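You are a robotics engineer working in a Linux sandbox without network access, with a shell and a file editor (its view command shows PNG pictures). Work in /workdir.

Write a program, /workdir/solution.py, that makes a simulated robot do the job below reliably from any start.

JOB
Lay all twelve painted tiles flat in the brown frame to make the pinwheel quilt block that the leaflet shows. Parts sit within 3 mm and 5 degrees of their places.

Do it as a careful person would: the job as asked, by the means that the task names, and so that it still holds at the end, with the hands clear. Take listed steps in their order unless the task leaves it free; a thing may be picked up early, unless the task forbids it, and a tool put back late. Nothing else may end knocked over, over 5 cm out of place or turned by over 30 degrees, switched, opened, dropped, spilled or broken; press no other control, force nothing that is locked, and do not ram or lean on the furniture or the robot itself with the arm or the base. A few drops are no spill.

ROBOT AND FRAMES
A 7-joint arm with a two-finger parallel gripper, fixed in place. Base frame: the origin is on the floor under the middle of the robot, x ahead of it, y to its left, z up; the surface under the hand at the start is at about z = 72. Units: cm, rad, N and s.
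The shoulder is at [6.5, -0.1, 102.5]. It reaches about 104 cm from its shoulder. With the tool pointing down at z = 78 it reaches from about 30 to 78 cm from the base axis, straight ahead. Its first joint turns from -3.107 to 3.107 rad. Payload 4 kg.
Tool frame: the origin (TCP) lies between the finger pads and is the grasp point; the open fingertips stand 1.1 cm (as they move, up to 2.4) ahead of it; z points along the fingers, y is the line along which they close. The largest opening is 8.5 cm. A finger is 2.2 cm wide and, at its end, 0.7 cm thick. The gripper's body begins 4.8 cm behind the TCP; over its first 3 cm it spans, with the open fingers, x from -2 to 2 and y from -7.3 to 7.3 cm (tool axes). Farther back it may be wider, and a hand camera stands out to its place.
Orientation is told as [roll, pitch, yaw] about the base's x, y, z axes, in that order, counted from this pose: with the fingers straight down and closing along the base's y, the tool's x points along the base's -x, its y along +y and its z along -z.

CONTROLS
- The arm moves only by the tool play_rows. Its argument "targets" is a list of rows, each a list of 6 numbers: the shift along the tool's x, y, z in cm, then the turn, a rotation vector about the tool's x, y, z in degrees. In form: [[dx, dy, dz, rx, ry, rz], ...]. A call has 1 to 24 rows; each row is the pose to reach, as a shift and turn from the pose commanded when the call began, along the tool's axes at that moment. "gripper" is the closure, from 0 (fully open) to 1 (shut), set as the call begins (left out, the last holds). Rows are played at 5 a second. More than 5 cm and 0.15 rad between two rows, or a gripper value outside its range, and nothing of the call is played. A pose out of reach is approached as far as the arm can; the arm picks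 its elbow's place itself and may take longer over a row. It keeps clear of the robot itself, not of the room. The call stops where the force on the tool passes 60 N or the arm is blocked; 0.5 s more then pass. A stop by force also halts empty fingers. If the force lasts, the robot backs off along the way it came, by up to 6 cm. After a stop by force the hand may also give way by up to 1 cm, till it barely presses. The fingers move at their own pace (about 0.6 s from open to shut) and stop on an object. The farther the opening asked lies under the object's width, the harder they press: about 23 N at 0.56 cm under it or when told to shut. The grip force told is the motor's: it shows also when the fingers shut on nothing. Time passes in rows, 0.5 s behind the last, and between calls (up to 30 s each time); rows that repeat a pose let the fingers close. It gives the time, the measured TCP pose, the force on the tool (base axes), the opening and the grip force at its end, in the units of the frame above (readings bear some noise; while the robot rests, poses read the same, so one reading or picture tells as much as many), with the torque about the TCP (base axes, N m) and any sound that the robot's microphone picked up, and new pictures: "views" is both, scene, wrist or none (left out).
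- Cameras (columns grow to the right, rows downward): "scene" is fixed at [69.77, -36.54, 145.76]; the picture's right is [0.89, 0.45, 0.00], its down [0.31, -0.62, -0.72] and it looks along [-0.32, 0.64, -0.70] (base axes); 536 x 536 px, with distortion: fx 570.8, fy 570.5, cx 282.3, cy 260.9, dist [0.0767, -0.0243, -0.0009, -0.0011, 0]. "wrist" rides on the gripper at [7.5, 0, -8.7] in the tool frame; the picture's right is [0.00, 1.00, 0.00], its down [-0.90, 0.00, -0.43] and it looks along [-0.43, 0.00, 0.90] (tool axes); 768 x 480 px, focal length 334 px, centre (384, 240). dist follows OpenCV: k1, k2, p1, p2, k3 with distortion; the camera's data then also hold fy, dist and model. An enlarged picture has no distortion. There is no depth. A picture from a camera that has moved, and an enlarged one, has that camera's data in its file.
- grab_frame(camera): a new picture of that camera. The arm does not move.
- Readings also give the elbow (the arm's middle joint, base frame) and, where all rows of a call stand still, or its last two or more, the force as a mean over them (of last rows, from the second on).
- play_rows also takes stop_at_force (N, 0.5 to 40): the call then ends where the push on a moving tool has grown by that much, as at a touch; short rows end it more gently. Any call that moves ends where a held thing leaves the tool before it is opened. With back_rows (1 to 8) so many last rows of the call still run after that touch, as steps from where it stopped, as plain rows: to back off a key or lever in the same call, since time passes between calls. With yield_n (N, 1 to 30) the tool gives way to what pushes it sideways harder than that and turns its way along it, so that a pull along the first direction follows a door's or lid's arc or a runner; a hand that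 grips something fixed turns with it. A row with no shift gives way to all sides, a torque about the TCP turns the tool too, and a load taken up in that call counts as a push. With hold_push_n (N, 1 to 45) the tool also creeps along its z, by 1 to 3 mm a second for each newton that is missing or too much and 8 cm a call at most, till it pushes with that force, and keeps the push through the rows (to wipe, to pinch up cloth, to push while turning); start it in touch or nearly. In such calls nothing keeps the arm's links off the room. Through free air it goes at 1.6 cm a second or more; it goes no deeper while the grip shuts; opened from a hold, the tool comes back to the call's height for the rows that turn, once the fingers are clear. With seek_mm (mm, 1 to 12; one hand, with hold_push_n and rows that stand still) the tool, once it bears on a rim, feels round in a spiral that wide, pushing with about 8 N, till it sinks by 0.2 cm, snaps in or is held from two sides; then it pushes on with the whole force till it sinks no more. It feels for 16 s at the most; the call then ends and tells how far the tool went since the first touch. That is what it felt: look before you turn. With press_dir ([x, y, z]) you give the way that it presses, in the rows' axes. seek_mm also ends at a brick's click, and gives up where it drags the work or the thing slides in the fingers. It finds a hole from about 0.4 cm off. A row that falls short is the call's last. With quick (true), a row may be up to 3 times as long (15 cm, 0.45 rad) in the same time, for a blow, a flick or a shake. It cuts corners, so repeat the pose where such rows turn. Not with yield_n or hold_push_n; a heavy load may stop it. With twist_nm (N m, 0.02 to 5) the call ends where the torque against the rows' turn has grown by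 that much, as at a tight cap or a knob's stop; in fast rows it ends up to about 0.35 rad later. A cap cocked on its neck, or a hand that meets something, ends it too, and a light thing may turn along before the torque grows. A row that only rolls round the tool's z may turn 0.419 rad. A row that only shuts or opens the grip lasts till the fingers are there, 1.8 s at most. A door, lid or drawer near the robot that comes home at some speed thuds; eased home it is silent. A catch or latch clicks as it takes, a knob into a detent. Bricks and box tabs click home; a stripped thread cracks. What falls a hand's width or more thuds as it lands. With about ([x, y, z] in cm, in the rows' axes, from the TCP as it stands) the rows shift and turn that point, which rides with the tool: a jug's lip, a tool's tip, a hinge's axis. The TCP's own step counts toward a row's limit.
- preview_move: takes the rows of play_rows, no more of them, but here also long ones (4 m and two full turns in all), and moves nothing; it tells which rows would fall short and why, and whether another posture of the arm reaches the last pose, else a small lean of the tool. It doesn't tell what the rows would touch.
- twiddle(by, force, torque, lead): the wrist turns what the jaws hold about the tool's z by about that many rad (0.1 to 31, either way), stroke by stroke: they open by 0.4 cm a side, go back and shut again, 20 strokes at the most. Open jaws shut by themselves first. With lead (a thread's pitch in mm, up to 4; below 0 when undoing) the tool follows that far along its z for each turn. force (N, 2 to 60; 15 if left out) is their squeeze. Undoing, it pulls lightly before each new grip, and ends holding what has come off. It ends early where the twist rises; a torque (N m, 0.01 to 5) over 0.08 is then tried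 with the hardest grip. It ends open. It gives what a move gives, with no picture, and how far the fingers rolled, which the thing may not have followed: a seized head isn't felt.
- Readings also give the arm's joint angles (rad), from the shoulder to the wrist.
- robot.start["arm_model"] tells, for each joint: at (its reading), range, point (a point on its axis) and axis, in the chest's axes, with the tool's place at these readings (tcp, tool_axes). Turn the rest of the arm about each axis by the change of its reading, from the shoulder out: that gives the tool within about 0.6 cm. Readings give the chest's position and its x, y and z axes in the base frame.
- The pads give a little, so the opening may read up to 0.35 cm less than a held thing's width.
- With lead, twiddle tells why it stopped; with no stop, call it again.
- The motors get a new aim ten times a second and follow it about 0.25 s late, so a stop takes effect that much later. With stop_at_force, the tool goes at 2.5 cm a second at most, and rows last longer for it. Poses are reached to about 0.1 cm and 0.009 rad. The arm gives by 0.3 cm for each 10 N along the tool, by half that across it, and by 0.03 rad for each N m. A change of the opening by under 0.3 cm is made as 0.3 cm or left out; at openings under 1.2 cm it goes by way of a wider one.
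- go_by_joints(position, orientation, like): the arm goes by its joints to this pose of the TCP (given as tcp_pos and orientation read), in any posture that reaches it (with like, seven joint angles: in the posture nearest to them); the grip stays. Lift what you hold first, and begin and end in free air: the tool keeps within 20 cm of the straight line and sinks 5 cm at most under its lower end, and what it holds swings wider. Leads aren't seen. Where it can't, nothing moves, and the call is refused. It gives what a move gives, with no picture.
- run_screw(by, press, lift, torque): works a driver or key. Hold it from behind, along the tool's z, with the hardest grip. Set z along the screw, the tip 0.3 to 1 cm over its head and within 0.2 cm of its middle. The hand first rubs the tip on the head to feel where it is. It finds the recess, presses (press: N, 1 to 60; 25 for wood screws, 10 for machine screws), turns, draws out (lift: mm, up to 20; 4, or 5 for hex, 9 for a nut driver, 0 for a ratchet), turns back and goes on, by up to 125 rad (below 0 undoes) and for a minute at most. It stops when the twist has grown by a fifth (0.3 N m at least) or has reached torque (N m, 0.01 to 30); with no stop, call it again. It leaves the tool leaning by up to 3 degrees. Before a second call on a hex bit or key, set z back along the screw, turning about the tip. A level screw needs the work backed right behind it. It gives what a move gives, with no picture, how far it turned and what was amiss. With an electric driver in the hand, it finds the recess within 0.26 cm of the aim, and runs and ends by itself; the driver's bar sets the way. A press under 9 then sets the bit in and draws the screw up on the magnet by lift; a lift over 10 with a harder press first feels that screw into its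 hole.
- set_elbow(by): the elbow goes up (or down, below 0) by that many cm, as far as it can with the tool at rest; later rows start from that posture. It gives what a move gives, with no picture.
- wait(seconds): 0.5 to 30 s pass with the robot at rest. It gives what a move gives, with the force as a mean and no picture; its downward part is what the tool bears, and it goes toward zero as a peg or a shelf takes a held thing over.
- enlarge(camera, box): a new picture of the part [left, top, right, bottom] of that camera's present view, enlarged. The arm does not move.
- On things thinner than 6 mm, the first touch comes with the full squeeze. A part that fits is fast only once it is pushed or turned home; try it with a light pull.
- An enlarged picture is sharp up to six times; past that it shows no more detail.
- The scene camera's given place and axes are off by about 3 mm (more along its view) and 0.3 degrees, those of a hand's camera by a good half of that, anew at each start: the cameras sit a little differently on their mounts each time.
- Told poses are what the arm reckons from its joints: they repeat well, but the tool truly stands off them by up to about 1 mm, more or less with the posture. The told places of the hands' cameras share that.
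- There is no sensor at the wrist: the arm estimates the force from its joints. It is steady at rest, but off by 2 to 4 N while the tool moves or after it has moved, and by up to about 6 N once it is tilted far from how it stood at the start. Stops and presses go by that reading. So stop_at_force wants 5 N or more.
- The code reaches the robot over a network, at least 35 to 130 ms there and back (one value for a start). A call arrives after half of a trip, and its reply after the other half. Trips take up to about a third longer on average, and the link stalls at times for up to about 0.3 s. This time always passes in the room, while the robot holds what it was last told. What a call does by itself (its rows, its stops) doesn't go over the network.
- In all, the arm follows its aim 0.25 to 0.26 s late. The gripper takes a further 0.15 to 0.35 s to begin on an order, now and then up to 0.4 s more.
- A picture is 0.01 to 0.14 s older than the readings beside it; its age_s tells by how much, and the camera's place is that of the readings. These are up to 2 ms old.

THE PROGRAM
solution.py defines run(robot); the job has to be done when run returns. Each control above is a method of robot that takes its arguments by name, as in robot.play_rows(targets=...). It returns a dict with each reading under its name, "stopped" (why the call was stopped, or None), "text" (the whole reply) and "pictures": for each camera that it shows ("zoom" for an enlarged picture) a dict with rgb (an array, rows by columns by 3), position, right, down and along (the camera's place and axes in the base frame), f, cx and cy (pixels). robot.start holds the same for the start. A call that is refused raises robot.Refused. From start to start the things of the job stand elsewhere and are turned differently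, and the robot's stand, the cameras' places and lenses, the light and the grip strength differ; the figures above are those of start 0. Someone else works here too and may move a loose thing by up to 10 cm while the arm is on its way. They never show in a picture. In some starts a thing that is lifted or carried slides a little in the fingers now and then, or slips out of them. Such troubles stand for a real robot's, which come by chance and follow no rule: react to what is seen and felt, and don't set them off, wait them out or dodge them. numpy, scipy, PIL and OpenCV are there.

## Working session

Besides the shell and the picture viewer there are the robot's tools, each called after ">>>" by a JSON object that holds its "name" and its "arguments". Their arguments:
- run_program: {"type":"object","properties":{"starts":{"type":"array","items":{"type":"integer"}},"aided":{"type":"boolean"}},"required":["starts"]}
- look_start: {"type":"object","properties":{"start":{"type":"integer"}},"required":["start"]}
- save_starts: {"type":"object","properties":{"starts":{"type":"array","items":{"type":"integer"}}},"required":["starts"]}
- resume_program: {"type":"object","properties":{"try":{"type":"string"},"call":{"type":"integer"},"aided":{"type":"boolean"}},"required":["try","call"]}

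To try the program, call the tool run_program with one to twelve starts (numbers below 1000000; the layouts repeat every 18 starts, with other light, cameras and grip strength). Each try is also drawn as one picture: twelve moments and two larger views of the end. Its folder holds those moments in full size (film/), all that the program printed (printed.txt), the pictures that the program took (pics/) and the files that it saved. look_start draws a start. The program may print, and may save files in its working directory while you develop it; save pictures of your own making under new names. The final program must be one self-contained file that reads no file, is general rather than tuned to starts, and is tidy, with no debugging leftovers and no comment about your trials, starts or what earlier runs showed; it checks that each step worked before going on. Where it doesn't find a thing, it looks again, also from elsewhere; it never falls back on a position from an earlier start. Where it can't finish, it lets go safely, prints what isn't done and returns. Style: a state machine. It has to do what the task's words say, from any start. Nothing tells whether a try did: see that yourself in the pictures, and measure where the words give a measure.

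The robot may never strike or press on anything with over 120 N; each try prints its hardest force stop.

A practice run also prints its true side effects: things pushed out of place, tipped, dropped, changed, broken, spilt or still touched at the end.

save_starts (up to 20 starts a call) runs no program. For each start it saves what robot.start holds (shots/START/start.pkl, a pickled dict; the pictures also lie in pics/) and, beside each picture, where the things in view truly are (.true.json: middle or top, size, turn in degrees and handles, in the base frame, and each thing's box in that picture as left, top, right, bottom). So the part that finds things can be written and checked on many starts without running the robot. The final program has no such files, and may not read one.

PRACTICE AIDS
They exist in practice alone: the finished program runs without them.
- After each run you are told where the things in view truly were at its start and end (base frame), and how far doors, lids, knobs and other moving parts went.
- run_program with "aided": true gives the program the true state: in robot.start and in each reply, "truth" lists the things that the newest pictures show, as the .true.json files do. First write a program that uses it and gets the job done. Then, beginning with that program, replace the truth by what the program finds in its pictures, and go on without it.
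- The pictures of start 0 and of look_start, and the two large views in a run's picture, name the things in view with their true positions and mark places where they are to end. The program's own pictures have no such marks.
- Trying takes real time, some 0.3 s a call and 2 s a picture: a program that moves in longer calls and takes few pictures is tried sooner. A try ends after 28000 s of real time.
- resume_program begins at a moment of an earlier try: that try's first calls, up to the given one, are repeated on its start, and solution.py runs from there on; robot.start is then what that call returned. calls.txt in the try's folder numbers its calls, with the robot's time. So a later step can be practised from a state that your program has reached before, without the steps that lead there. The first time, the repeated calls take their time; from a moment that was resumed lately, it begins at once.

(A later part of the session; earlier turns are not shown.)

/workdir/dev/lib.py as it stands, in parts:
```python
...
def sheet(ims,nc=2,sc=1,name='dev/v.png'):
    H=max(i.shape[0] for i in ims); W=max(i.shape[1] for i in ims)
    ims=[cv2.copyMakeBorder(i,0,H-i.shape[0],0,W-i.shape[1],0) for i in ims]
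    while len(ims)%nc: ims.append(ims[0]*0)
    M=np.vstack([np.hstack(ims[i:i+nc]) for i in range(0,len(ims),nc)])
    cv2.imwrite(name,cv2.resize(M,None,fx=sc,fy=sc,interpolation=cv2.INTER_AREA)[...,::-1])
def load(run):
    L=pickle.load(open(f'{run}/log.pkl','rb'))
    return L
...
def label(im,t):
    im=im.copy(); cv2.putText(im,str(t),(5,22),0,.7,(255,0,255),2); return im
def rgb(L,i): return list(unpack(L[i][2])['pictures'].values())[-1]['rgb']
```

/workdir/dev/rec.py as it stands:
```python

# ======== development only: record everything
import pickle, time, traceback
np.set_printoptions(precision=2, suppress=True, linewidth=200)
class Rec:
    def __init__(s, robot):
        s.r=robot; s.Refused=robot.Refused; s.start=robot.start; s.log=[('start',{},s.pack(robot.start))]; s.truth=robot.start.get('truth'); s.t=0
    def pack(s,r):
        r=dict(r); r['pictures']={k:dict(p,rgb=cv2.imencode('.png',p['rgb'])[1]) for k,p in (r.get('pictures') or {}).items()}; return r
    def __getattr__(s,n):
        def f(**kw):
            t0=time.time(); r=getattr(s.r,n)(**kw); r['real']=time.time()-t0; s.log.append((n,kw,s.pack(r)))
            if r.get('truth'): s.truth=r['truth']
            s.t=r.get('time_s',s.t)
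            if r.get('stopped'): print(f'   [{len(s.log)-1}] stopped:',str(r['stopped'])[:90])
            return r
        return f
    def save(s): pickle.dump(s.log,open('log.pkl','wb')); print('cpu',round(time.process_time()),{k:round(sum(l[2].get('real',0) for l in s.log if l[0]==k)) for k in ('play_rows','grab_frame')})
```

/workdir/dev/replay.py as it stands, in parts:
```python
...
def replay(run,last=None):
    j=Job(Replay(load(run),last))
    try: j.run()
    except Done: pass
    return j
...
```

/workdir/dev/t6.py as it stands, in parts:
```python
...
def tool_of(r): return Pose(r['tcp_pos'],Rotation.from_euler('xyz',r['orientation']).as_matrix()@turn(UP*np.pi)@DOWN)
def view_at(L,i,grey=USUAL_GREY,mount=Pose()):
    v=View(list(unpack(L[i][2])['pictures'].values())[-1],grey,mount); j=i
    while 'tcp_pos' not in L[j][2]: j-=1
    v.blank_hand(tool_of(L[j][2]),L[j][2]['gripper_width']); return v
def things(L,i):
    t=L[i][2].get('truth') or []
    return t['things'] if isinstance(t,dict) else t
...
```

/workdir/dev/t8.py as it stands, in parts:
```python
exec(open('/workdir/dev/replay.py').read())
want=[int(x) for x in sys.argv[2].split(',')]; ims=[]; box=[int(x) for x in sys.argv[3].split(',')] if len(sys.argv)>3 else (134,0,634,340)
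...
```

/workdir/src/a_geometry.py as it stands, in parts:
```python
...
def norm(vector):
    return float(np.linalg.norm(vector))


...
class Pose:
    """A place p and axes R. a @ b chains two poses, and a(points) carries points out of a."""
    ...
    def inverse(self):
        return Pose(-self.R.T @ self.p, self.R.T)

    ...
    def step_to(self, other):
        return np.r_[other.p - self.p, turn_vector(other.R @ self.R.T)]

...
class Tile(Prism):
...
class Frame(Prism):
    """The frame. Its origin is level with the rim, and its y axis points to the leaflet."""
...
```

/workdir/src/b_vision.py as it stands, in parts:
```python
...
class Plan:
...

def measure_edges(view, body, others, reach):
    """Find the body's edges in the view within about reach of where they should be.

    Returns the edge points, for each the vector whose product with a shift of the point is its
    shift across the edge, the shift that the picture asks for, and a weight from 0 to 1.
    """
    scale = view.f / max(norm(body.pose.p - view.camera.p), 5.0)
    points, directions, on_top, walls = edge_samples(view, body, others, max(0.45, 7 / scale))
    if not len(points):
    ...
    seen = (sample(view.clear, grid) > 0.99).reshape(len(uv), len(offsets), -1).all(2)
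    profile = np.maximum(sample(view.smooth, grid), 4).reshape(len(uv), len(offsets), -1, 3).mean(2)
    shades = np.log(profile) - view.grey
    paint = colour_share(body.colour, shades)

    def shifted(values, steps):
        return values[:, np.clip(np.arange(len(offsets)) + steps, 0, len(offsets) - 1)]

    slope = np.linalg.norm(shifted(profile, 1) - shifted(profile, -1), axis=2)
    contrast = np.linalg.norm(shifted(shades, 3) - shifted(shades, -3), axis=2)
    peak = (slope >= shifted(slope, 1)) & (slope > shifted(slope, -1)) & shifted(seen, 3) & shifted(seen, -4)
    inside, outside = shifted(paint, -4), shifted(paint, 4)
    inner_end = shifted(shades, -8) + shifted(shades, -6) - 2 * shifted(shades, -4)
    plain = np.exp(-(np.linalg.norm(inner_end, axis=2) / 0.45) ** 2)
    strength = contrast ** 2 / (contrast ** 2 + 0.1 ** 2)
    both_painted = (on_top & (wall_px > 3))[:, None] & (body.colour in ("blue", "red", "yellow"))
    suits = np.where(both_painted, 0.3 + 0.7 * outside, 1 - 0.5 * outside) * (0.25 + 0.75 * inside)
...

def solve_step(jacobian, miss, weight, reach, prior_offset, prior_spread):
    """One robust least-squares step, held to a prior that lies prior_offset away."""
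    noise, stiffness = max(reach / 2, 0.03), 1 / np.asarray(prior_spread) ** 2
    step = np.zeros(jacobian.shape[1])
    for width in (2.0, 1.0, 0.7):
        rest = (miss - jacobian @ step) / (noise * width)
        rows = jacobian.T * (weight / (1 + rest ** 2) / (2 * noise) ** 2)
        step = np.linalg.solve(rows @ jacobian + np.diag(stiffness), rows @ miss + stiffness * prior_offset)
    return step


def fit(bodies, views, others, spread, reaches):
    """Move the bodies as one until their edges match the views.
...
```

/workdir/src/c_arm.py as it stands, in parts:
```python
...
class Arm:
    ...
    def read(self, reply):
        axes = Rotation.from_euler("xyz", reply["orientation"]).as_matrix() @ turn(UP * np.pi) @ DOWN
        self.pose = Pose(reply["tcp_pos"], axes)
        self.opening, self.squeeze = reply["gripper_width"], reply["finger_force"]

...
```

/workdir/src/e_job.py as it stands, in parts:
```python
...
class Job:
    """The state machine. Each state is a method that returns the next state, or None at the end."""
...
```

```bash
cd /workdir; cut -c1-150 runs/011_start13/trace.txt | grep -v "^\[[0-9]*\] align>align" | head -90
```

```text
[1] find_frame>touch_floor 
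   [7] stopped: stopped in row 15: the force on the tool changed by as much as was asked; the commanded po
[5] touch_floor>calibrate_camera 
[9] calibrate_camera>survey [-0.11 -0.02  0.28] [49.6  -1.5  74.09] -89.94
[19] survey>choose b b r y c c r c b b y c
[29] choose>inspect slot 0 blue (52.9 36.9 73.9) cost 0.00
[29] inspect>pick q1.00 err(0.04 0.03 -0.01) dyaw -0.4 tilt 1/0 cost 0.00 rp(0 -0) swing -0.9
   [36] stopped: stopped in row 5: the held thing left the tool; the commanded pose is now the measured one
[33] pick STOPPED [52.8  36.88 79.29] 1.73 0.1
[37] recover>choose c r c b b y c b b r y c
[41] choose>inspect slot 0 blue (48.1 -42.5 73.8) cost 0.00
[41] inspect>pick q1.00 err(0.03 -0.05 -0.08) dyaw 0.1 tilt 1/0 cost 0.00 rp(0 0) swing 0.8
[45] pick>carry w 2.32 f 40.1
[52] align>insert q(0.98 0.76) hold(-0.07 0.07 -0.05)(0.0 0.6 -0.0) at (0.07 0.11 1.61) -0.2d t0.1 gaps(-0.05 0.02)
[53] insert>release q(1.00 0.83) hold(-0.10 0.05 -0.07)(0.0 0.5 -0.0) at (-0.21 -0.22 0.07) -0.1d t0.1 gaps(0.30 0.30) q3 0.0 sw -1.5
[59] verify>choose q(0.99) (0.03 0.10 0.01) -0.0d t0.1 gaps(-0.01 0.06) err(0.06 0.08 -0.05) dyaw -0.0 tilt 0/0
[61] choose>inspect slot 1 blue (53.1 37.7 73.7) cost 0.00
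[61] inspect>pick q0.99 err(0.06 0.04 -0.02) dyaw -0.1 tilt 1/0 cost 0.00 rp(-0 0) swing -0.9
[65] pick>carry w 2.32 f 40.1
[72] align>insert q(1.00 0.78) hold(-0.05 0.01 -0.05)(-0.0 -0.3 0.3) at (0.09 0.15 1.62) 0.3d t0.3 gaps(0.26 -0.00 -0.09)
[73] insert>release q(0.98 0.79) hold(0.00 -0.02 -0.02)(-0.0 -0.3 0.2) at (-0.14 -0.07 0.09) 0.3d t0.1 gaps(0.05 0.22 0.12) q3 -0.3 sw -0.1
[79] verify>choose q(1.00 1.00) (0.06 0.09 0.00) -0.0d t0.0 gaps(0.21 0.03 -0.01) err(-0.00 0.09 -0.05) dyaw 0.0 tilt 0/0
[81] choose>inspect slot 2 blue (47.0 -36.7 73.9) cost 0.00
[81] inspect>pick q0.99 err(0.03 -0.05 -0.07) dyaw 0.1 tilt 1/0 cost 0.00 rp(0 -0) swing 0.7
[85] pick>carry w 2.32 f 39.4
   [89] stopped: stopped in row 3: the held thing left the tool; the commanded pose is now the measured one
[89] carry STOPPED [ 45.96 -29.2   79.98] 1.6 0.1
[90] recover>choose c r b r y c b y c c
[94] choose>inspect slot 2 blue (46.7 -34.9 73.9) cost 0.00
[94] inspect>pick q0.99 err(0.05 0.03 -0.05) dyaw -0.0 tilt 1/0 cost 0.00 rp(0 -0) swing 0.6
[98] pick>carry w 2.32 f 39.9
[105] align>insert q(0.98 0.96) hold(0.06 -0.06 -0.07)(-0.0 0.2 0.0) at (0.03 0.20 1.62) 0.3d t0.1 gaps(0.34 0.05 -0.15)
[106] insert>release q(1.00 0.86) hold(0.03 -0.04 -0.04)(-0.0 0.3 0.2) at (-0.20 -0.04 0.17) 0.2d t0.2 gaps(0.10 0.29 0.10) q3 0.1 sw -1.6
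[112] verify>refind_frame q() (0.06 0.11 0.00) 0.0d t0.0 gaps(0.23 0.03 -0.02) err(-0.26 -0.03 0.02) dyaw 2.9 tilt 0/0
[114] refind_frame>verify 
[117] verify>choose q(0.92 0.13 0.06 1.00 0.94 1.00) (0.06 0.07 0.00) -0.1d t0.0 gaps(0.03 0.01) err(0.07 -0.01 -0.04) dyaw 0.3 tilt 0/0
[119] choose>inspect slot 1 blue (33.9 -5.0 74.4) cost 6.32
[119] inspect>pick q1.00 err(0.09 -0.01 -0.00) dyaw -0.4 tilt 0/0 cost 0.64 rp(0 -0) swing 0.0
[123] pick>carry w 2.32 f 39.6
[130] align>insert q(1.00 0.92) hold(0.02 -0.04 -0.11)(0.0 -0.3 0.0) at (0.31 0.37 1.65) 0.8d t0.3 gaps(0.28 0.42 -0.23 -0.38)
[131] insert>release q(1.00 0.83) hold(0.05 -0.02 -0.13)(0.0 -0.6 0.0) at (0.05 0.05 0.47) 0.1d t0.3 gaps(-0.11 0.17 0.04 0.03) q3 -0.4 sw -0.4
[137] verify>choose q(1.00 1.00 1.00 0.94) (0.06 0.03 0.00) 0.2d t0.0 gaps(0.01 0.19 0.03 0.04) err(0.03 -0.01 0.02) dyaw 0.4 tilt 0/0
[139] choose>inspect slot 3 blue (55.9 43.7 73.3) cost 0.90
[139] inspect>pick q0.81 err(0.11 0.16 -0.03) dyaw -0.1 tilt 17/16 cost 0.85 rp(-0 5) swing 2.4
[145] pick>carry w 2.32 f 39.3
[153] align>insert q(0.98 0.86) hold(0.09 0.02 -0.27)(-0.0 -2.1 0.1) at (0.46 0.08 1.53) 0.1d t0.2 gaps(0.36 0.21 -0.37 -0.00)
[154] insert>release q(1.00 0.58) hold(0.08 -0.02 -0.32)(-0.0 -2.5 0.1) at (0.05 -0.01 0.07) 0.1d t0.4 gaps(-0.07 0.12 0.04 0.09) q3 -0.4 sw 0.0
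[160] verify>choose q(1.00 1.00 1.00 0.99 0.88) (0.09 0.10 -0.00) -0.1d t0.0 gaps(0.12 0.20 0.00 -0.02) err(0.08 0.02 -0.02) dyaw 0.4 tilt 0/0
[162] choose>inspect slot 4 red (54.5 15.7 73.6) cost 0.00
[162] inspect>choose 
[164] choose>inspect slot 4 red (65.1 -26.2 73.4) cost 0.19
[164] inspect>pick q0.92 err(0.08 0.01 -0.20) dyaw 0.6 tilt 9/9 cost 0.17 rp(0 0) swing -0.4
[168] pick>carry w 4.16 f 39.8
[175] align>insert q(1.00 0.97) hold(-0.15 0.05 -0.10)(0.1 0.8 0.1) at (0.20 -0.22 1.71) 0.1d t0.2 gaps(0.20 0.37)
[176] insert>release q(1.00 0.91) hold(-0.16 0.03 -0.37)(-0.0 1.2 0.1) at (0.03 -0.07 0.27) 0.2d t0.6 gaps(0.18 0.14) q3 -0.1 sw -1.1
[182] verify>choose q(1.00 0.94 1.00 1.00 0.95 1.00) (0.02 0.06 0.00) 0.2d t0.1 gaps(0.24 0.04) err(0.01 0.04 -0.03) dyaw 0.7 tilt 0/0
[184] choose>inspect slot 5 red (53.5 20.0 73.9) cost 4.94
[184] inspect>pick q1.00 err(-0.00 0.05 0.02) dyaw 0.3 tilt 1/0 cost 1.34 rp(3 -0) swing -0.5
[188] pick>choose w 5.76 f 0.0
[193] choose>inspect slot 5 red (53.5 20.0 74.0) cost 1.34
[193] inspect>pick q1.00 err(0.03 0.01 0.03) dyaw -0.4 tilt 1/0 cost 2.84 rp(10 0) swing -0.5
[197] pick>choose w 5.76 f 0.1
[202] choose>inspect slot 5 red (53.6 20.5 74.0) cost 2.84
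[202] inspect>pick q1.00 err(0.06 0.01 -0.04) dyaw 0.1 tilt 1/0 cost 6.86 rp(10 -0) swing -0.5
[206] pick>choose w 5.76 f 0.1
[211] choose>inspect slot 5 red (53.8 21.1 74.0) cost 6.86
[211] inspect>pick q1.00 err(-0.02 0.04 -0.05) dyaw 0.1 tilt 1/0 cost 9.79 rp(14 -0) swing -0.5
[215] pick>choose w 5.79 f 0.0
[220] choose>inspect slot 5 red (53.9 21.7 74.0) cost 9.79
[220] inspect>pick q1.00 err(0.07 0.05 -0.04) dyaw -0.3 tilt 1/0 cost 9.68 rp(14 -0) swing -0.5
   [225] stopped: stopped in row 6: the force on the tool changed by as much as was asked; the commanded pos
[224] pick>choose w 5.76 f 0.1
[229] choose>inspect slot 5 red (54.0 22.2 74.0) cost 9.68
[229] inspect>pick q1.00 err(0.06 0.06 0.00) dyaw -0.1 tilt 1/0 cost 8.90 rp(14 0) swing -0.5
[233] pick>choose w 5.76 f 0.1
[238] choose>inspect slot 5 red (54.2 22.7 74.0) cost 8.90
[238] inspect>pick q1.00 err(-0.01 0.06 -0.04) dyaw -0.1 tilt 1/0 cost 9.59 rp(10 5) swing -0.5
[242] pick>choose w 5.76 f 0.1
[247] choose>inspect slot 5 red (54.3 23.2 74.0) cost 9.59
[247] inspect>pick q1.00 err(0.08 -0.00 -0.03) dyaw -0.2 tilt 1/0 cost 8.75 rp(14 -0) swing -0.5
[251] pick>choose w 5.79 f 0.0
[256] choose>inspect slot 5 red (54.5 23.8 74.0) cost 8.75
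[256] inspect>pick q1.00 err(0.08 -0.01 0.00) dyaw -0.4 tilt 1/0 cost 8.89 rp(14 -0) swing -0.5
[260] pick>choose w 5.79 f 0.0
[265] choose>inspect slot 5 red (54.6 24.3 74.0) cost 8.89
[265] inspect>pick q1.00 err(0.04 0.09 -0.01) dyaw -0.2 tilt 1/0 cost 9.86 rp(14 0) swing -0.6
[269] pick>choose w 5.76 f 0.1
[274] choose>inspect slot 5 red (54.7 24.8 74.0) cost 9.86
[274] inspect>pick q0.99 err(-0.01 0.02 0.02) dyaw 0.2 tilt 2/0 cost 9.19 rp(14 0) swing -0.6
[278] pick>choose w 5.76 f 0.1
```

View /workdir/runs/011_start13/film.png

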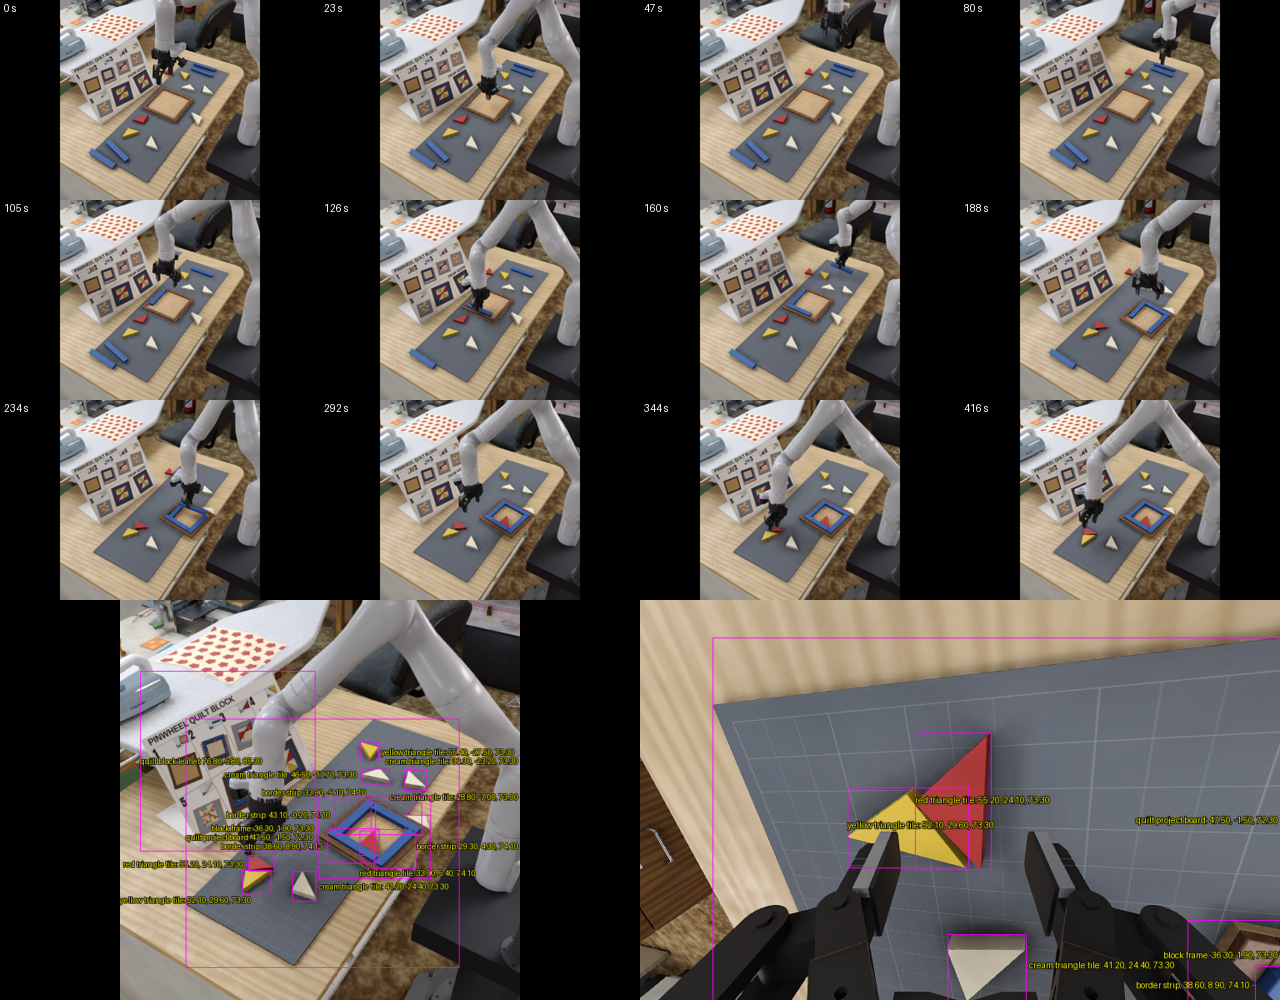

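```bash
cd /workdir; cat > dev/calls.py <<'E'
__name__='x'; exec(open('/workdir/dev/t6.py').read())
L=load(sys.argv[1]); a,b=int(sys.argv[2]),int(sys.argv[3]); ims=[]
for i in range(a,min(b+1,len(L))):
    n,kw,r=L[i]
    if 'tcp_pos' in r: print(i,n,len(kw.get('targets',[])),{k:round(v,2) for k,v in kw.items() if isinstance(v,(int,float))},r['time_s'],r['tcp_pos'],r['orientation'],r['force'],r['gripper_width'],r['finger_force'],(r['stopped'] or '')[:50])
    else:
        f=[t for t in things(L,i) if 'frame' in t['name']]; print(i,n,[(t['centre'],t['yaw'],t['tilt']) for t in f]); ims.append(label(rgb(L,i),i))
if ims: sheet(ims,3 if len(ims)>4 else 2,.66 if len(ims)>4 else .9)
E
python3 dev/calls.py runs/011_start13 102 119
```

```text
102 play_rows 12 {} 162.6 [42.33, -0.29, 79.99] [0.0, 0.0, 1.578] [-1.3, -0.4, -1.0] 2.32 39.5 
103 grab_frame [([49.5, -1.5, 73.3], -90.0, 0)]
104 play_rows 4 {} 164.2 [42.16, -0.3, 78.38] [0.0, 0.0, 1.578] [-0.3, -0.9, 1.9] 2.32 40.1 
105 grab_frame [([49.5, -1.5, 73.3], -90.0, 0)]
106 play_rows 2 {} 165.4 [42.17, -0.3, 78.41] [0.0, 0.0, 1.578] [-0.2, -1.0, 1.9] 2.32 40.2 
107 play_rows 15 {'stop_at_force': 6} 169.0 [42.45, -0.42, 76.88] [0.0, 0.0, 1.569] [0.3, 0.4, 2.0] 2.32 39.7 
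108 grab_frame [([49.5, -1.5, 73.3], -90.0, 0)]
109 play_rows 23 {'stop_at_force': 6} 174.3 [42.39, -0.12, 76.89] [0.0, -0.002, -1.583] [-0.5, 1.2, 2.2] 2.37 40.1 
110 play_rows 1 {'gripper': 0.65} 175.8 [42.4, -0.12, 76.89] [0.0, -0.002, -1.576] [0.7, 0.2, 1.2] 2.91 0.1 
111 play_rows 4 {} 177.2 [42.36, -0.1, 79.15] [0.0, -0.002, -1.576] [1.0, 0.5, -1.2] 2.91 0.0 
112 play_rows 5 {'gripper': 0.0} 178.8 [49.65, -3.19, 89.34] [-0.002, 0.002, -1.578] [-0.3, -0.6, 0.5] 8.51 0.1 
113 grab_frame [([36.3, 1.9, 73.3], 81.0, 0)]
114 play_rows 2 {} 179.9 [49.64, -3.19, 89.34] [-0.002, 0.0, -1.578] [-0.3, -0.4, 0.6] 8.51 0.0 
115 play_rows 23 {} 185.1 [50.0, -3.5, 105.42] [-0.002, -0.002, 1.738] [-0.5, 0.2, -1.0] 8.51 0.0 
116 grab_frame [([36.3, 1.9, 73.3], 81.0, 0)]
117 play_rows 7 {'gripper': 0.0} 188.3 [36.05, 3.68, 89.39] [-0.002, 0.0, 1.74] [-0.3, -0.7, 0.4] 8.51 0.1 
118 grab_frame [([36.3, 1.9, 73.3], 81.0, 0)]
119 play_rows 10 {'gripper': 0.0} 192.0 [31.98, 2.32, 84.63] [0.0, -0.002, 2.996] [-0.8, 0.1, 1.0] 8.51 0.0 
```

View /workdir/dev/v.png

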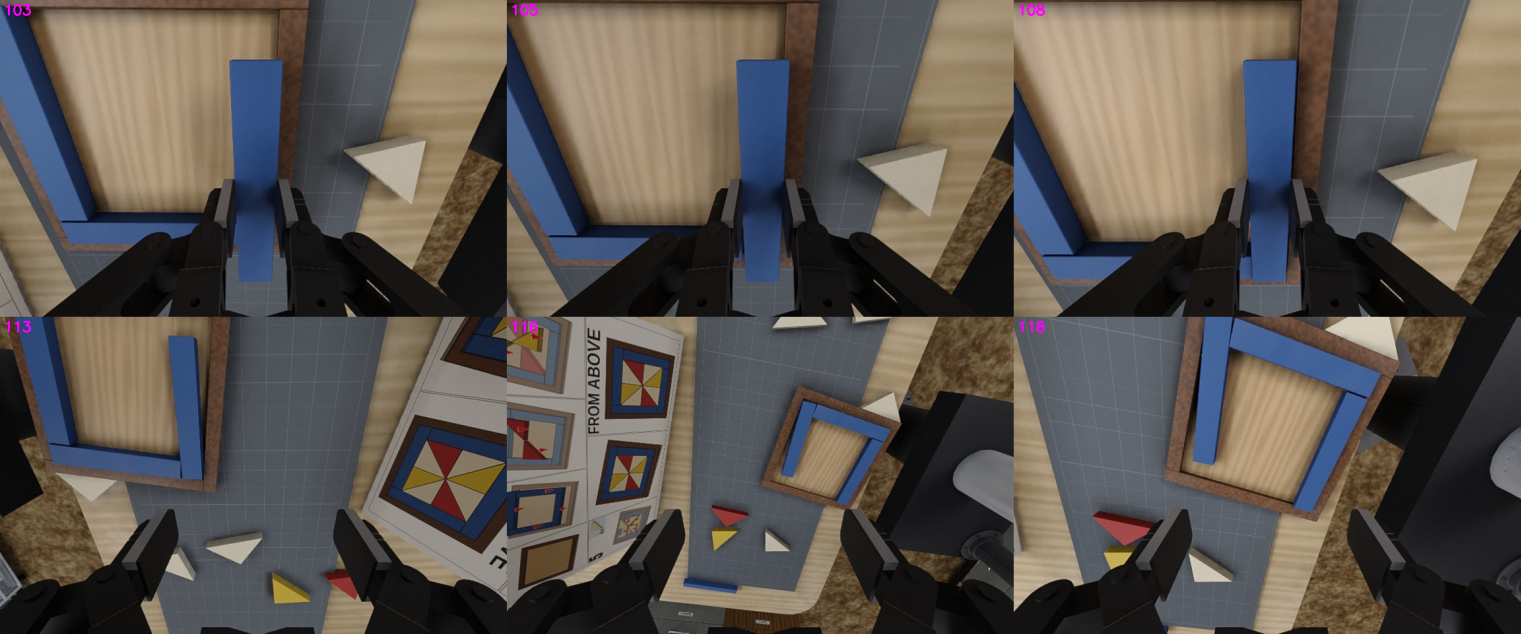

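```bash
cd /workdir; cat > dev/t9.py <<'E'
exec(open('/workdir/dev/replay.py').read())
import io,contextlib,copy
# collect in-hand views with the prior from the grasp
data=[]
_mh=Job.measure_hold; _pick=Job.pick
def pick(j):
    t=j.tile.pose; i=len(j.robot.log); r=_pick(j)
    j.prior=tool_of(j.robot.log[i+2][2]).inverse()@t; return r
pick.__name__='pick'; Job.pick=pick
def mh(j,view):
    r=_mh(j,view); data.append((len(j.robot.log)-1,j.tile.colour,j.arm.pose,j.prior,j.held,view.camera,view.grey,j.arm.opening,[(b.colour,b.pose) for b in j.table.block()],j.number)); return r
Job.measure_hold=mh
with contextlib.redirect_stdout(io.StringIO()): J=replay(sys.argv[1],int(sys.argv[2]))
pickle.dump([tuple((x.p,x.R) if isinstance(x,Pose) else [(c,p.p,p.R) for c,p in x] if isinstance(x,list) else x for x in d) for d in data],open(sys.argv[1]+'/hold.pkl','wb'))
E
python3 dev/t9.py runs/011_start0 272; python3 dev/t9.py runs/011_start13 182
cat > dev/t10.py <<'E'
__name__='x'; exec(open('/workdir/dev/t6.py').read())
src=open('src/b_vision.py').read(); a=src.index('def measure_edges'); b=src.index('def solve_step'); src=src[a:b]
def variant(g):
    exec(src.replace("slope = np.linalg.norm(shifted(profile, 1) - shifted(profile, -1), axis=2)",f"lin = (profile/255)**{g}; slope = np.linalg.norm(shifted(lin, 1) - shifted(lin, -1), axis=2)"),globals())
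for run in sys.argv[1:]:
  L=load(run)
  for i,col,tool,prior,held,cam,grey,w,block,n in pickle.load(open(run+'/hold.pkl','rb')):
    tool,prior,held,cam=(Pose(*x) for x in (tool,prior,held,cam)); v=view_at(L,i,grey); v.camera=cam
    bl=[Frame(Pose(p,R)) if c=='brown' else Tile(c,Pose(p,R)) for c,p,R in block]; out=f'{i} {col:6s}'
    for g in (0.5,1,2.2):
        variant(g); t=Tile(col,tool@held); fit([t],[v],bl,[.5,.1,.3,.01,.15,.015],[.1,.06,.05,.05]); h=tool.inverse()@t.pose
        s=prior.step_to(h); out+=f' | {s[0]:5.2f} {h.p[1]:5.2f} {s[2]:5.2f} {np.degrees(s[4]):4.1f}'
    print(out)
E
python3 dev/t10.py runs/011_start0 runs/011_start13
```

```text
38 blue   |  0.07 -0.00 -0.05  0.7 |  0.07 -0.01 -0.04  0.7 |  0.00 -0.01  0.03  1.3
40 blue   |  0.09  0.01 -0.16  0.2 |  0.10  0.01 -0.09  0.5 |  0.02  0.00  0.04  1.1
43 blue   |  0.01  0.01 -0.20  0.1 |  0.00  0.00 -0.11  0.3 | -0.02 -0.00  0.12  0.2
58 blue   |  0.06 -0.05 -0.10 -0.4 |  0.05 -0.04 -0.09 -0.2 |  0.03 -0.03 -0.05  0.6
60 blue   |  0.06 -0.05 -0.10  0.4 |  0.05 -0.04 -0.06  0.1 | -0.01 -0.03  0.01 -0.5
63 blue   |  0.07 -0.05 -0.10 -0.3 | -0.01 -0.04 -0.05 -0.3 | -0.03 -0.04  0.05 -0.5
78 blue   |  0.09  0.00  0.11 -0.7 |  0.08  0.01  0.13 -0.7 |  0.03  0.02  0.20 -0.4
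80 blue   |  0.09 -0.02  0.07  0.3 |  0.07 -0.01  0.10 -0.1 |  0.02  0.00  0.18 -0.6
83 blue   |  0.12 -0.04 -0.02 -0.3 |  0.10 -0.03  0.05 -0.6 |  0.04 -0.03  0.17 -0.8
98 blue   |  0.05 -0.03  0.12 -0.1 |  0.05 -0.03  0.11  0.1 | -0.01 -0.04  0.16  0.7
100 blue   | -0.00 -0.04  0.04 -0.1 | -0.01 -0.04  0.08  0.1 | -0.01 -0.05  0.19  0.6
103 blue   |  0.00 -0.02  0.01  1.1 | -0.01 -0.03  0.05  0.8 | -0.02 -0.05  0.13  0.5
118 red    | -0.25 -0.01  0.30 -2.2 | -0.23 -0.02  0.26 -1.7 | -0.21 -0.03  0.22 -1.0
120 red    | -0.19  0.00  0.21 -2.5 | -0.19 -0.01  0.20 -1.8 | -0.21 -0.02  0.22 -0.9
123 red    | -0.16 -0.02  0.17 -2.1 | -0.17 -0.03  0.16 -1.5 | -0.19 -0.04  0.20 -0.6
138 red    | -0.11 -0.03  0.33 -2.1 | -0.08 -0.03  0.28 -1.7 | -0.05 -0.02  0.21 -1.0
140 red    | -0.08 -0.02  0.25 -1.7 | -0.06 -0.02  0.20 -1.3 | -0.04 -0.01  0.14 -0.8
143 red    | -0.01  0.02  0.15 -0.7 | -0.02  0.03  0.15 -0.6 | -0.06  0.02  0.16 -0.5
158 yellow | -0.09 -0.06  0.19 -1.1 | -0.09 -0.06  0.18 -0.8 | -0.11 -0.04  0.21 -0.6
160 yellow |  0.01 -0.02  0.02  0.4 | -0.02 -0.02  0.05  0.2 | -0.10 -0.03  0.18 -0.0
163 yellow |  0.00 -0.00  0.05 -1.0 | -0.02 -0.00  0.07 -0.5 | -0.08 -0.01  0.16 -0.3
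178 yellow | -0.08  0.06  0.14  0.2 | -0.07  0.06  0.13  0.4 | -0.07  0.05  0.14  0.5
180 yellow | -0.03  0.05  0.09  0.5 | -0.05  0.04  0.11  0.4 | -0.11  0.04  0.23  0.4
183 yellow |  0.00  0.02  0.13 -0.6 | -0.02  0.02  0.16 -0.1 | -0.07  0.02  0.24  0.3
198 cream  | -0.05  0.03 -0.01 -0.7 | -0.10  0.03  0.07 -0.9 | -0.17  0.03  0.17 -0.9
200 cream  | -0.02 -0.02 -0.04 -0.6 | -0.07 -0.02  0.03 -0.7 | -0.15 -0.02  0.15 -0.8
203 cream  | -0.04 -0.02 -0.03 -0.9 | -0.07 -0.02  0.02 -0.6 | -0.14 -0.03  0.12 -0.4
218 cream  | -0.01 -0.04  0.00  0.3 | -0.05 -0.04  0.06  0.2 | -0.11 -0.03  0.14  0.1
220 cream  |  0.00 -0.05 -0.04  0.4 | -0.04 -0.04  0.02  0.2 | -0.11 -0.04  0.13  0.0
223 cream  |  0.04  0.01 -0.03  0.3 |  0.01  0.01  0.02  0.3 | -0.04  0.01  0.10  0.4
238 cream  | -0.01  0.00  0.09 -0.2 | -0.04  0.00  0.13 -0.2 | -0.08  0.01  0.18 -0.0
240 cream  |  0.03  0.03  0.04  0.2 | -0.01  0.03  0.11 -0.0 | -0.09  0.03  0.23 -0.3
243 cream  |  0.04 -0.03  0.03 -0.6 |  0.00 -0.03  0.08 -0.5 | -0.07 -0.03  0.19 -0.3
258 cream  | -0.02  0.02  0.08 -0.1 | -0.05  0.02  0.12 -0.1 | -0.10  0.02  0.21 -0.2
260 cream  |  0.00 -0.03  0.04  0.5 | -0.04 -0.03  0.11  0.2 | -0.12 -0.02  0.23 -0.1
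263 cream  |  0.01  0.04  0.06 -0.0 | -0.02  0.03  0.10  0.2 | -0.08  0.03  0.18  0.4
50 blue   | -0.07 -0.07 -0.03 -0.2 | -0.08 -0.06 -0.02 -0.3 | -0.08 -0.05  0.05  0.2
52 blue   | -0.01 -0.08 -0.03 -0.2 | -0.02 -0.07  0.01 -0.3 | -0.06 -0.07  0.12 -1.2
55 blue   | -0.04 -0.05 -0.06  0.0 | -0.05 -0.05  0.02 -0.3 | -0.08 -0.05  0.20 -0.0
70 blue   |  0.04 -0.03  0.07 -0.4 |  0.03 -0.03  0.10 -0.4 |  0.02 -0.02  0.16  0.5
72 blue   |  0.08  0.01  0.03 -0.1 |  0.07  0.02  0.06 -0.2 |  0.04  0.03  0.11 -0.5
75 blue   |  0.05 -0.02 -0.01 -0.2 |  0.02 -0.02  0.02 -0.3 |  0.00 -0.01  0.09 -0.8
103 blue   |  0.03 -0.02  0.01 -0.1 | -0.02 -0.03  0.04 -0.1 | -0.03 -0.04  0.14  0.5
105 blue   | -0.02 -0.05  0.02  0.1 | -0.02 -0.06  0.07  0.4 | -0.07 -0.06  0.16  0.8
108 blue   | -0.03 -0.04 -0.01  0.5 | -0.04 -0.04  0.04  0.5 | -0.05 -0.04  0.19 -0.1
128 blue   | -0.06  0.00  0.07 -0.5 | -0.07  0.01  0.12 -0.4 | -0.09  0.01  0.23 -0.1
130 blue   | -0.02 -0.05  0.05 -0.2 | -0.04 -0.04  0.09 -0.2 | -0.06 -0.04  0.20 -0.4
133 blue   | -0.05 -0.02  0.06 -0.6 | -0.06 -0.02  0.12 -0.6 | -0.09 -0.01  0.23 -0.6
151 blue   |  0.15 -0.01  0.27  1.8 |  0.15 -0.01  0.30  2.1 |  0.14 -0.01  0.40  2.5
153 blue   |  0.14 -0.02  0.24  2.0 |  0.14 -0.02  0.28  2.1 |  0.13 -0.02  0.36  2.5
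156 blue   |  0.13  0.02  0.28  2.2 |  0.13  0.02  0.33  2.5 |  0.13  0.02  0.42  3.2
173 red    | -0.04  0.00  0.23 -0.9 | -0.02 -0.00  0.20 -0.6 | -0.00 -0.01  0.15 -0.2
175 red    | -0.11 -0.04  0.12 -1.1 | -0.11 -0.05  0.11 -0.7 | -0.14 -0.07  0.13 -0.1
178 red    | -0.11 -0.02  0.37 -1.6 | -0.13 -0.03  0.40 -1.2 | -0.15 -0.04  0.44 -0.7
```

```bash
cd /workdir && ls && ls dev src runs && cat src/a_geometry.py
```

```text
dev
pics
runs
shots
solution.py
src
src_v0
start0
dev:
aided.py
base.py
cal15.pkl
calls.py
col.py
dbg.py
e1.py
kin.py
lib.py
m1.py
mk.sh
mont.py
rec.py
replay.py
show.py
st.py
sub.py
t1.py
t10.py
t2.py
t3.py
t4.py
t5.py
t6.py
t7.py
t8.py
t9.py
v.png

runs:
002_start0
003_start1
004_start1
005_start15
007_start0
007_start13
007_start8
008_start0
009_start0
010_start0
011_start0
011_start13

src:
a_geometry.py
b_vision.py
c_arm.py
d_table.py
e_job.py
"""Lay twelve painted tiles into the frame as the pinwheel quilt block of the leaflet.

Lengths are in cm and angles in rad. Tiles, frame, board and leaflet are prisms of known shape
whose poses are fitted to the edges in the hand camera's pictures. The state machine is class Job.
"""
from collections import Counter, namedtuple
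from itertools import product

import cv2
import numpy as np
from scipy.spatial.transform import Rotation

# ---------------------------------------------------------------- the things and the design

THICK = 1.4
PATCH, BORDER, SEAM = 6.0, 2.4, 0.06
FRAME_OUTER, FRAME_INNER = 20.06, 16.92
FRAME_HEIGHT, RIM_HEIGHT = 1.5, 0.7
BOARD_LENGTH, BOARD_WIDTH, BOARD_THICK = 88.0, 29.5, 0.6
LEAFLET_WIDTH, LEAFLET_HEIGHT, LEAFLET_LEAN = 42.0, 30.3, np.radians(30)
TABLE_Z = 72.0
UP = np.array([0.0, 0.0, 1.0])


def rectangle(length, width):
    return np.array([[-1, -1], [1, -1], [1, 1], [-1, 1]]) * [length / 2, width / 2]


# A tile's origin is the middle of its top face's grip line, and its y axis runs along that line.
TRIANGLE_HEIGHT = PATCH / np.sqrt(2) - SEAM / 2 * (1 + np.sqrt(2))
TRIANGLE = np.array([[-1, -0.5], [1, -0.5], [0, 0.5]]) * TRIANGLE_HEIGHT
STRIP = rectangle(2 * PATCH + BORDER - SEAM, BORDER - SEAM)
OUTLINES = {"blue": STRIP, "red": TRIANGLE, "yellow": TRIANGLE, "cream": TRIANGLE}


def wrap(angle, period=2 * np.pi):
    return (angle + period / 2) % period - period / 2


def heading(angle):
    return np.array([np.cos(angle), np.sin(angle), 0.0])


def turn(vector):
    return cv2.Rodrigues(np.asarray(vector, float))[0]


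def turn_vector(matrix):
    return Rotation.from_matrix(matrix).as_rotvec()


def norm(vector):
    return float(np.linalg.norm(vector))


def ramp(value, low, high):
    return np.clip((value - low) / (high - low), 0.0, 1.0)


def grid(*axes):
    return np.array(list(product(*axes)), float)


class Pose:
    """A place p and axes R. a @ b chains two poses, and a(points) carries points out of a."""

    def __init__(self, p=(0, 0, 0), R=None):
        self.p = np.array(p, float)
        self.R = np.eye(3) if R is None else np.array(R, float)

    @staticmethod
    def level(p, yaw):
        return Pose(p, turn(UP * yaw))

    def __matmul__(self, other):
        return Pose(self(other.p), self.R @ other.R)

    def __call__(self, points):
        return np.asarray(points, float) @ self.R.T + self.p

    def inverse(self):
        return Pose(-self.R.T @ self.p, self.R.T)

    def moved(self, shift, spin=(0, 0, 0)):
        return Pose(self.p + shift, turn(spin) @ self.R)

    def step_to(self, other):
        return np.r_[other.p - self.p, turn_vector(other.R @ self.R.T)]

    def flat_at(self, z):
        return Pose.level((*self.p[:2], z), self.yaw)

    @property
    def yaw(self):
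        return float(np.arctan2(self.R[1, 0] - self.R[0, 1], self.R[0, 0] + self.R[1, 1]))

    @property
    def tilt(self):
        return float(np.arccos(np.clip(self.R[2, 2], -1, 1)))


def spun(angle):
    return Pose.level((0, 0, 0), angle)


def outward_normals(outline):
    sides = np.roll(outline, -1, -2) - outline
    return sides[..., ::-1] * [1, -1] / np.linalg.norm(sides, axis=-1, keepdims=True)


def gap_between(outlines, other):
    """The gap between each of some convex outlines and another one; negative where they overlap."""
    def beyond(a, b):
        offsets = b[..., None, :, :] - a[..., :, None, :]
        return (offsets * outward_normals(a)[..., None, :]).sum(-1).min(-1).max(-1)

    return np.maximum(beyond(outlines, other), beyond(other, outlines))


class Prism:
    """A convex outline, counter-clockwise, that reaches from its pose down by its depth."""

    def __init__(self, colour, outline, depth, pose):
        self.colour, self.outline, self.depth, self.pose = colour, outline, depth, pose
        self.normals = outward_normals(outline)
        self.offsets = (self.normals * outline).sum(1)

    def top(self):
        return self.pose(np.c_[self.outline, np.zeros(len(self.outline))])

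    def corners(self):
        return np.vstack([self.top(), self.top() - self.pose.R[:, 2] * self.depth])

    def rims(self):
        """The top face's edges as (start, end, height of the wall under it)."""
        return [(a, b, self.depth) for a, b in zip(self.outline, np.roll(self.outline, -1, 0))]

    def parts(self):
        return [self]

    def heights_over_faces(self, points, margin=0.0):
        local = self.pose.inverse()(np.atleast_2d(points))
        sides = local[:, :2] @ self.normals.T - self.offsets
        return np.c_[sides, local[:, 2], -self.depth - local[:, 2]] - margin

    def distance(self, points):
        """A lower bound of the points' distance from the prism; negative inside it."""
        return self.heights_over_faces(points).max(1)

    def room_under(self, points):
        """How far the points can sink until one of them meets the top face."""
        heights = self.heights_over_faces(points)
        return heights[heights[:, :-2].max(1) < 0.2, -2].min(initial=np.inf)

    def hides(self, eye, points, margin=0.0):
        start, end = self.heights_over_faces(eye, margin), self.heights_over_faces(points, margin)
        rate = end - start
        rate[np.abs(rate) < 1e-9] = 1e-9
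        crossing = -start / rate
        enter = np.where(rate < 0, crossing, 0.0).max(1)
        leave = np.where(rate > 0, crossing, 1.0).min(1)
        return enter < np.minimum(leave, 1.0)


class Tile(Prism):
    def __init__(self, colour, pose):
        super().__init__(colour, OUTLINES[colour], THICK, pose)
        self.width = float(np.ptp(self.outline[:, 1]))

    def face_points(self):
        """Points spread over the top face, away from its edges."""
        points = grid(np.arange(-7, 7.1, 0.5), np.arange(-2, 2.1, 0.5), [0])
        return self.pose(points[(points[:, :2] @ self.normals.T - self.offsets).max(1) < -0.3])


class Frame(Prism):
    """The frame. Its origin is level with the rim, and its y axis points to the leaflet."""

    def __init__(self, pose):
        super().__init__("brown", rectangle(FRAME_OUTER, FRAME_OUTER), FRAME_HEIGHT, pose)

    def rims(self):
        inner = rectangle(FRAME_INNER, FRAME_INNER)
        return super().rims() + [(b, a, RIM_HEIGHT) for a, b in zip(inner, np.roll(inner, -1, 0))]

    def rails(self):
        rail = rectangle(FRAME_OUTER, (FRAME_OUTER - FRAME_INNER) / 2) + [0, (FRAME_OUTER + FRAME_INNER) / 4]
        return [Prism("brown", rail, FRAME_HEIGHT, self.pose @ spun(k * np.pi / 2)) for k in range(4)]

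    def parts(self):
        floor = Prism("wood", self.outline, FRAME_HEIGHT - RIM_HEIGHT, self.pose.moved(-UP * RIM_HEIGHT))
        return self.rails() + [floor]


def leaflet_on(foot):
    """The leaflet with the room behind it, from the level pose of its lower edge's middle."""
    sheet = foot @ Pose(R=turn((np.pi / 2 - LEAFLET_LEAN, 0, 0))) @ Pose((0, LEAFLET_HEIGHT / 2, 0))
    return Prism("cream", rectangle(LEAFLET_WIDTH, LEAFLET_HEIGHT), 20.0, sheet)


# A tile's place in the frame's axes, and the aim for it, a little farther out to widen the last gaps.
Slot = namedtuple("Slot", "colour place aim")


def slots(colour, quarters, x, y, yaw, outward):
    place = Pose.level((x, y, THICK - RIM_HEIGHT), yaw)
    return [Slot(colour, spun(k * np.pi / 2) @ place, spun(k * np.pi / 2) @ place.moved((*outward, 0)))
            for k in quarters]


DESIGN = (slots("blue", range(4), BORDER / 2, PATCH + BORDER / 2, 0, (0.06, 0.11))
          + slots("red", (1, 3), -PATCH / 4, PATCH * 3 / 4, -np.pi / 4, (0, 0.11))
          + slots("yellow", (0, 2), -PATCH / 4, PATCH * 3 / 4, -np.pi / 4, (0, 0.11))
          + slots("cream", range(4), PATCH / 4, PATCH * 3 / 4, np.pi / 4, (0.05, 0.02)))

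# ---------------------------------------------------------------- the hand's shape

DOWN = np.diag([1.0, -1.0, -1.0])
CAMERA = np.array([7.5, 0.0, -8.7])
HAND_BODY = np.vstack([grid((-2.5, 2.5), (-7.5, 0, 7.5), (-4.8, -9)), grid((6, 10), (-4.5, 0, 4.5), (-7, -12)),
                       grid((-5, 5), (-5, 5), (-12, -18, -24, -30))])


def hand_down(p, facing):
    """The tool pointing down, with its camera standing out in the direction of the angle facing."""
    return Pose.level(p, facing) @ Pose(R=DOWN)


def facing_of(tool):
    return Pose(R=tool.R @ DOWN).yaw


def fingertip_lead(opening):
    """How far the fingertips stand ahead of the TCP; they swing on a link."""
    return float(np.sqrt(5.75 ** 2 - (opening / 2 - 0.55) ** 2) - 3.32)


def finger_points(opening):
    """Points on the ends of both fingers, in tool axes."""
    pad = grid(np.linspace(-1.1, 1.1, 5), (0.05, 0.4, 0.75), (0, -1))
    back = np.vstack([grid((-0.8, 0, 0.8), [1.2], [-0.3]), grid((-0.8, 0, 0.8), [1.5], (-1.2, -2.4))])
    finger = np.vstack([pad, back]) + [0, opening / 2, fingertip_lead(opening)]
    return np.vstack([finger, finger * [1, -1, 1]])


def hand_blocks(opening):
    """Corner points, in tool axes, of convex blocks that enclose the fingers and the palm."""
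    half, tip = opening / 2, fingertip_lead(opening)

    def slab(x, inner, outer, z):
        return [[sx * x, y, z] for sx in (-1, 1) for y in (inner, outer)]

    finger = [slab(1.1, half, half + 0.75, tip) + slab(1.1, half, half + 0.75, tip - 3.8),
              slab(0.8, half + 0.3, half + 1.3, tip - 0.2) + slab(0.8, half + 0.3, half + 1.9, tip - 4.0),
              slab(2.0, half + 0.2, half + 2.0, tip - 3.6) + slab(2.0, 0.7, 7.3, -6.5)]
    palm = slab(3.0, -3.5, 3.5, -5.4) + slab(3.0, -3.5, 3.5, -7.0)
    return [np.array(block) * [1, side, 1] for block in finger for side in (-1, 1)] + [np.array(palm)]
```

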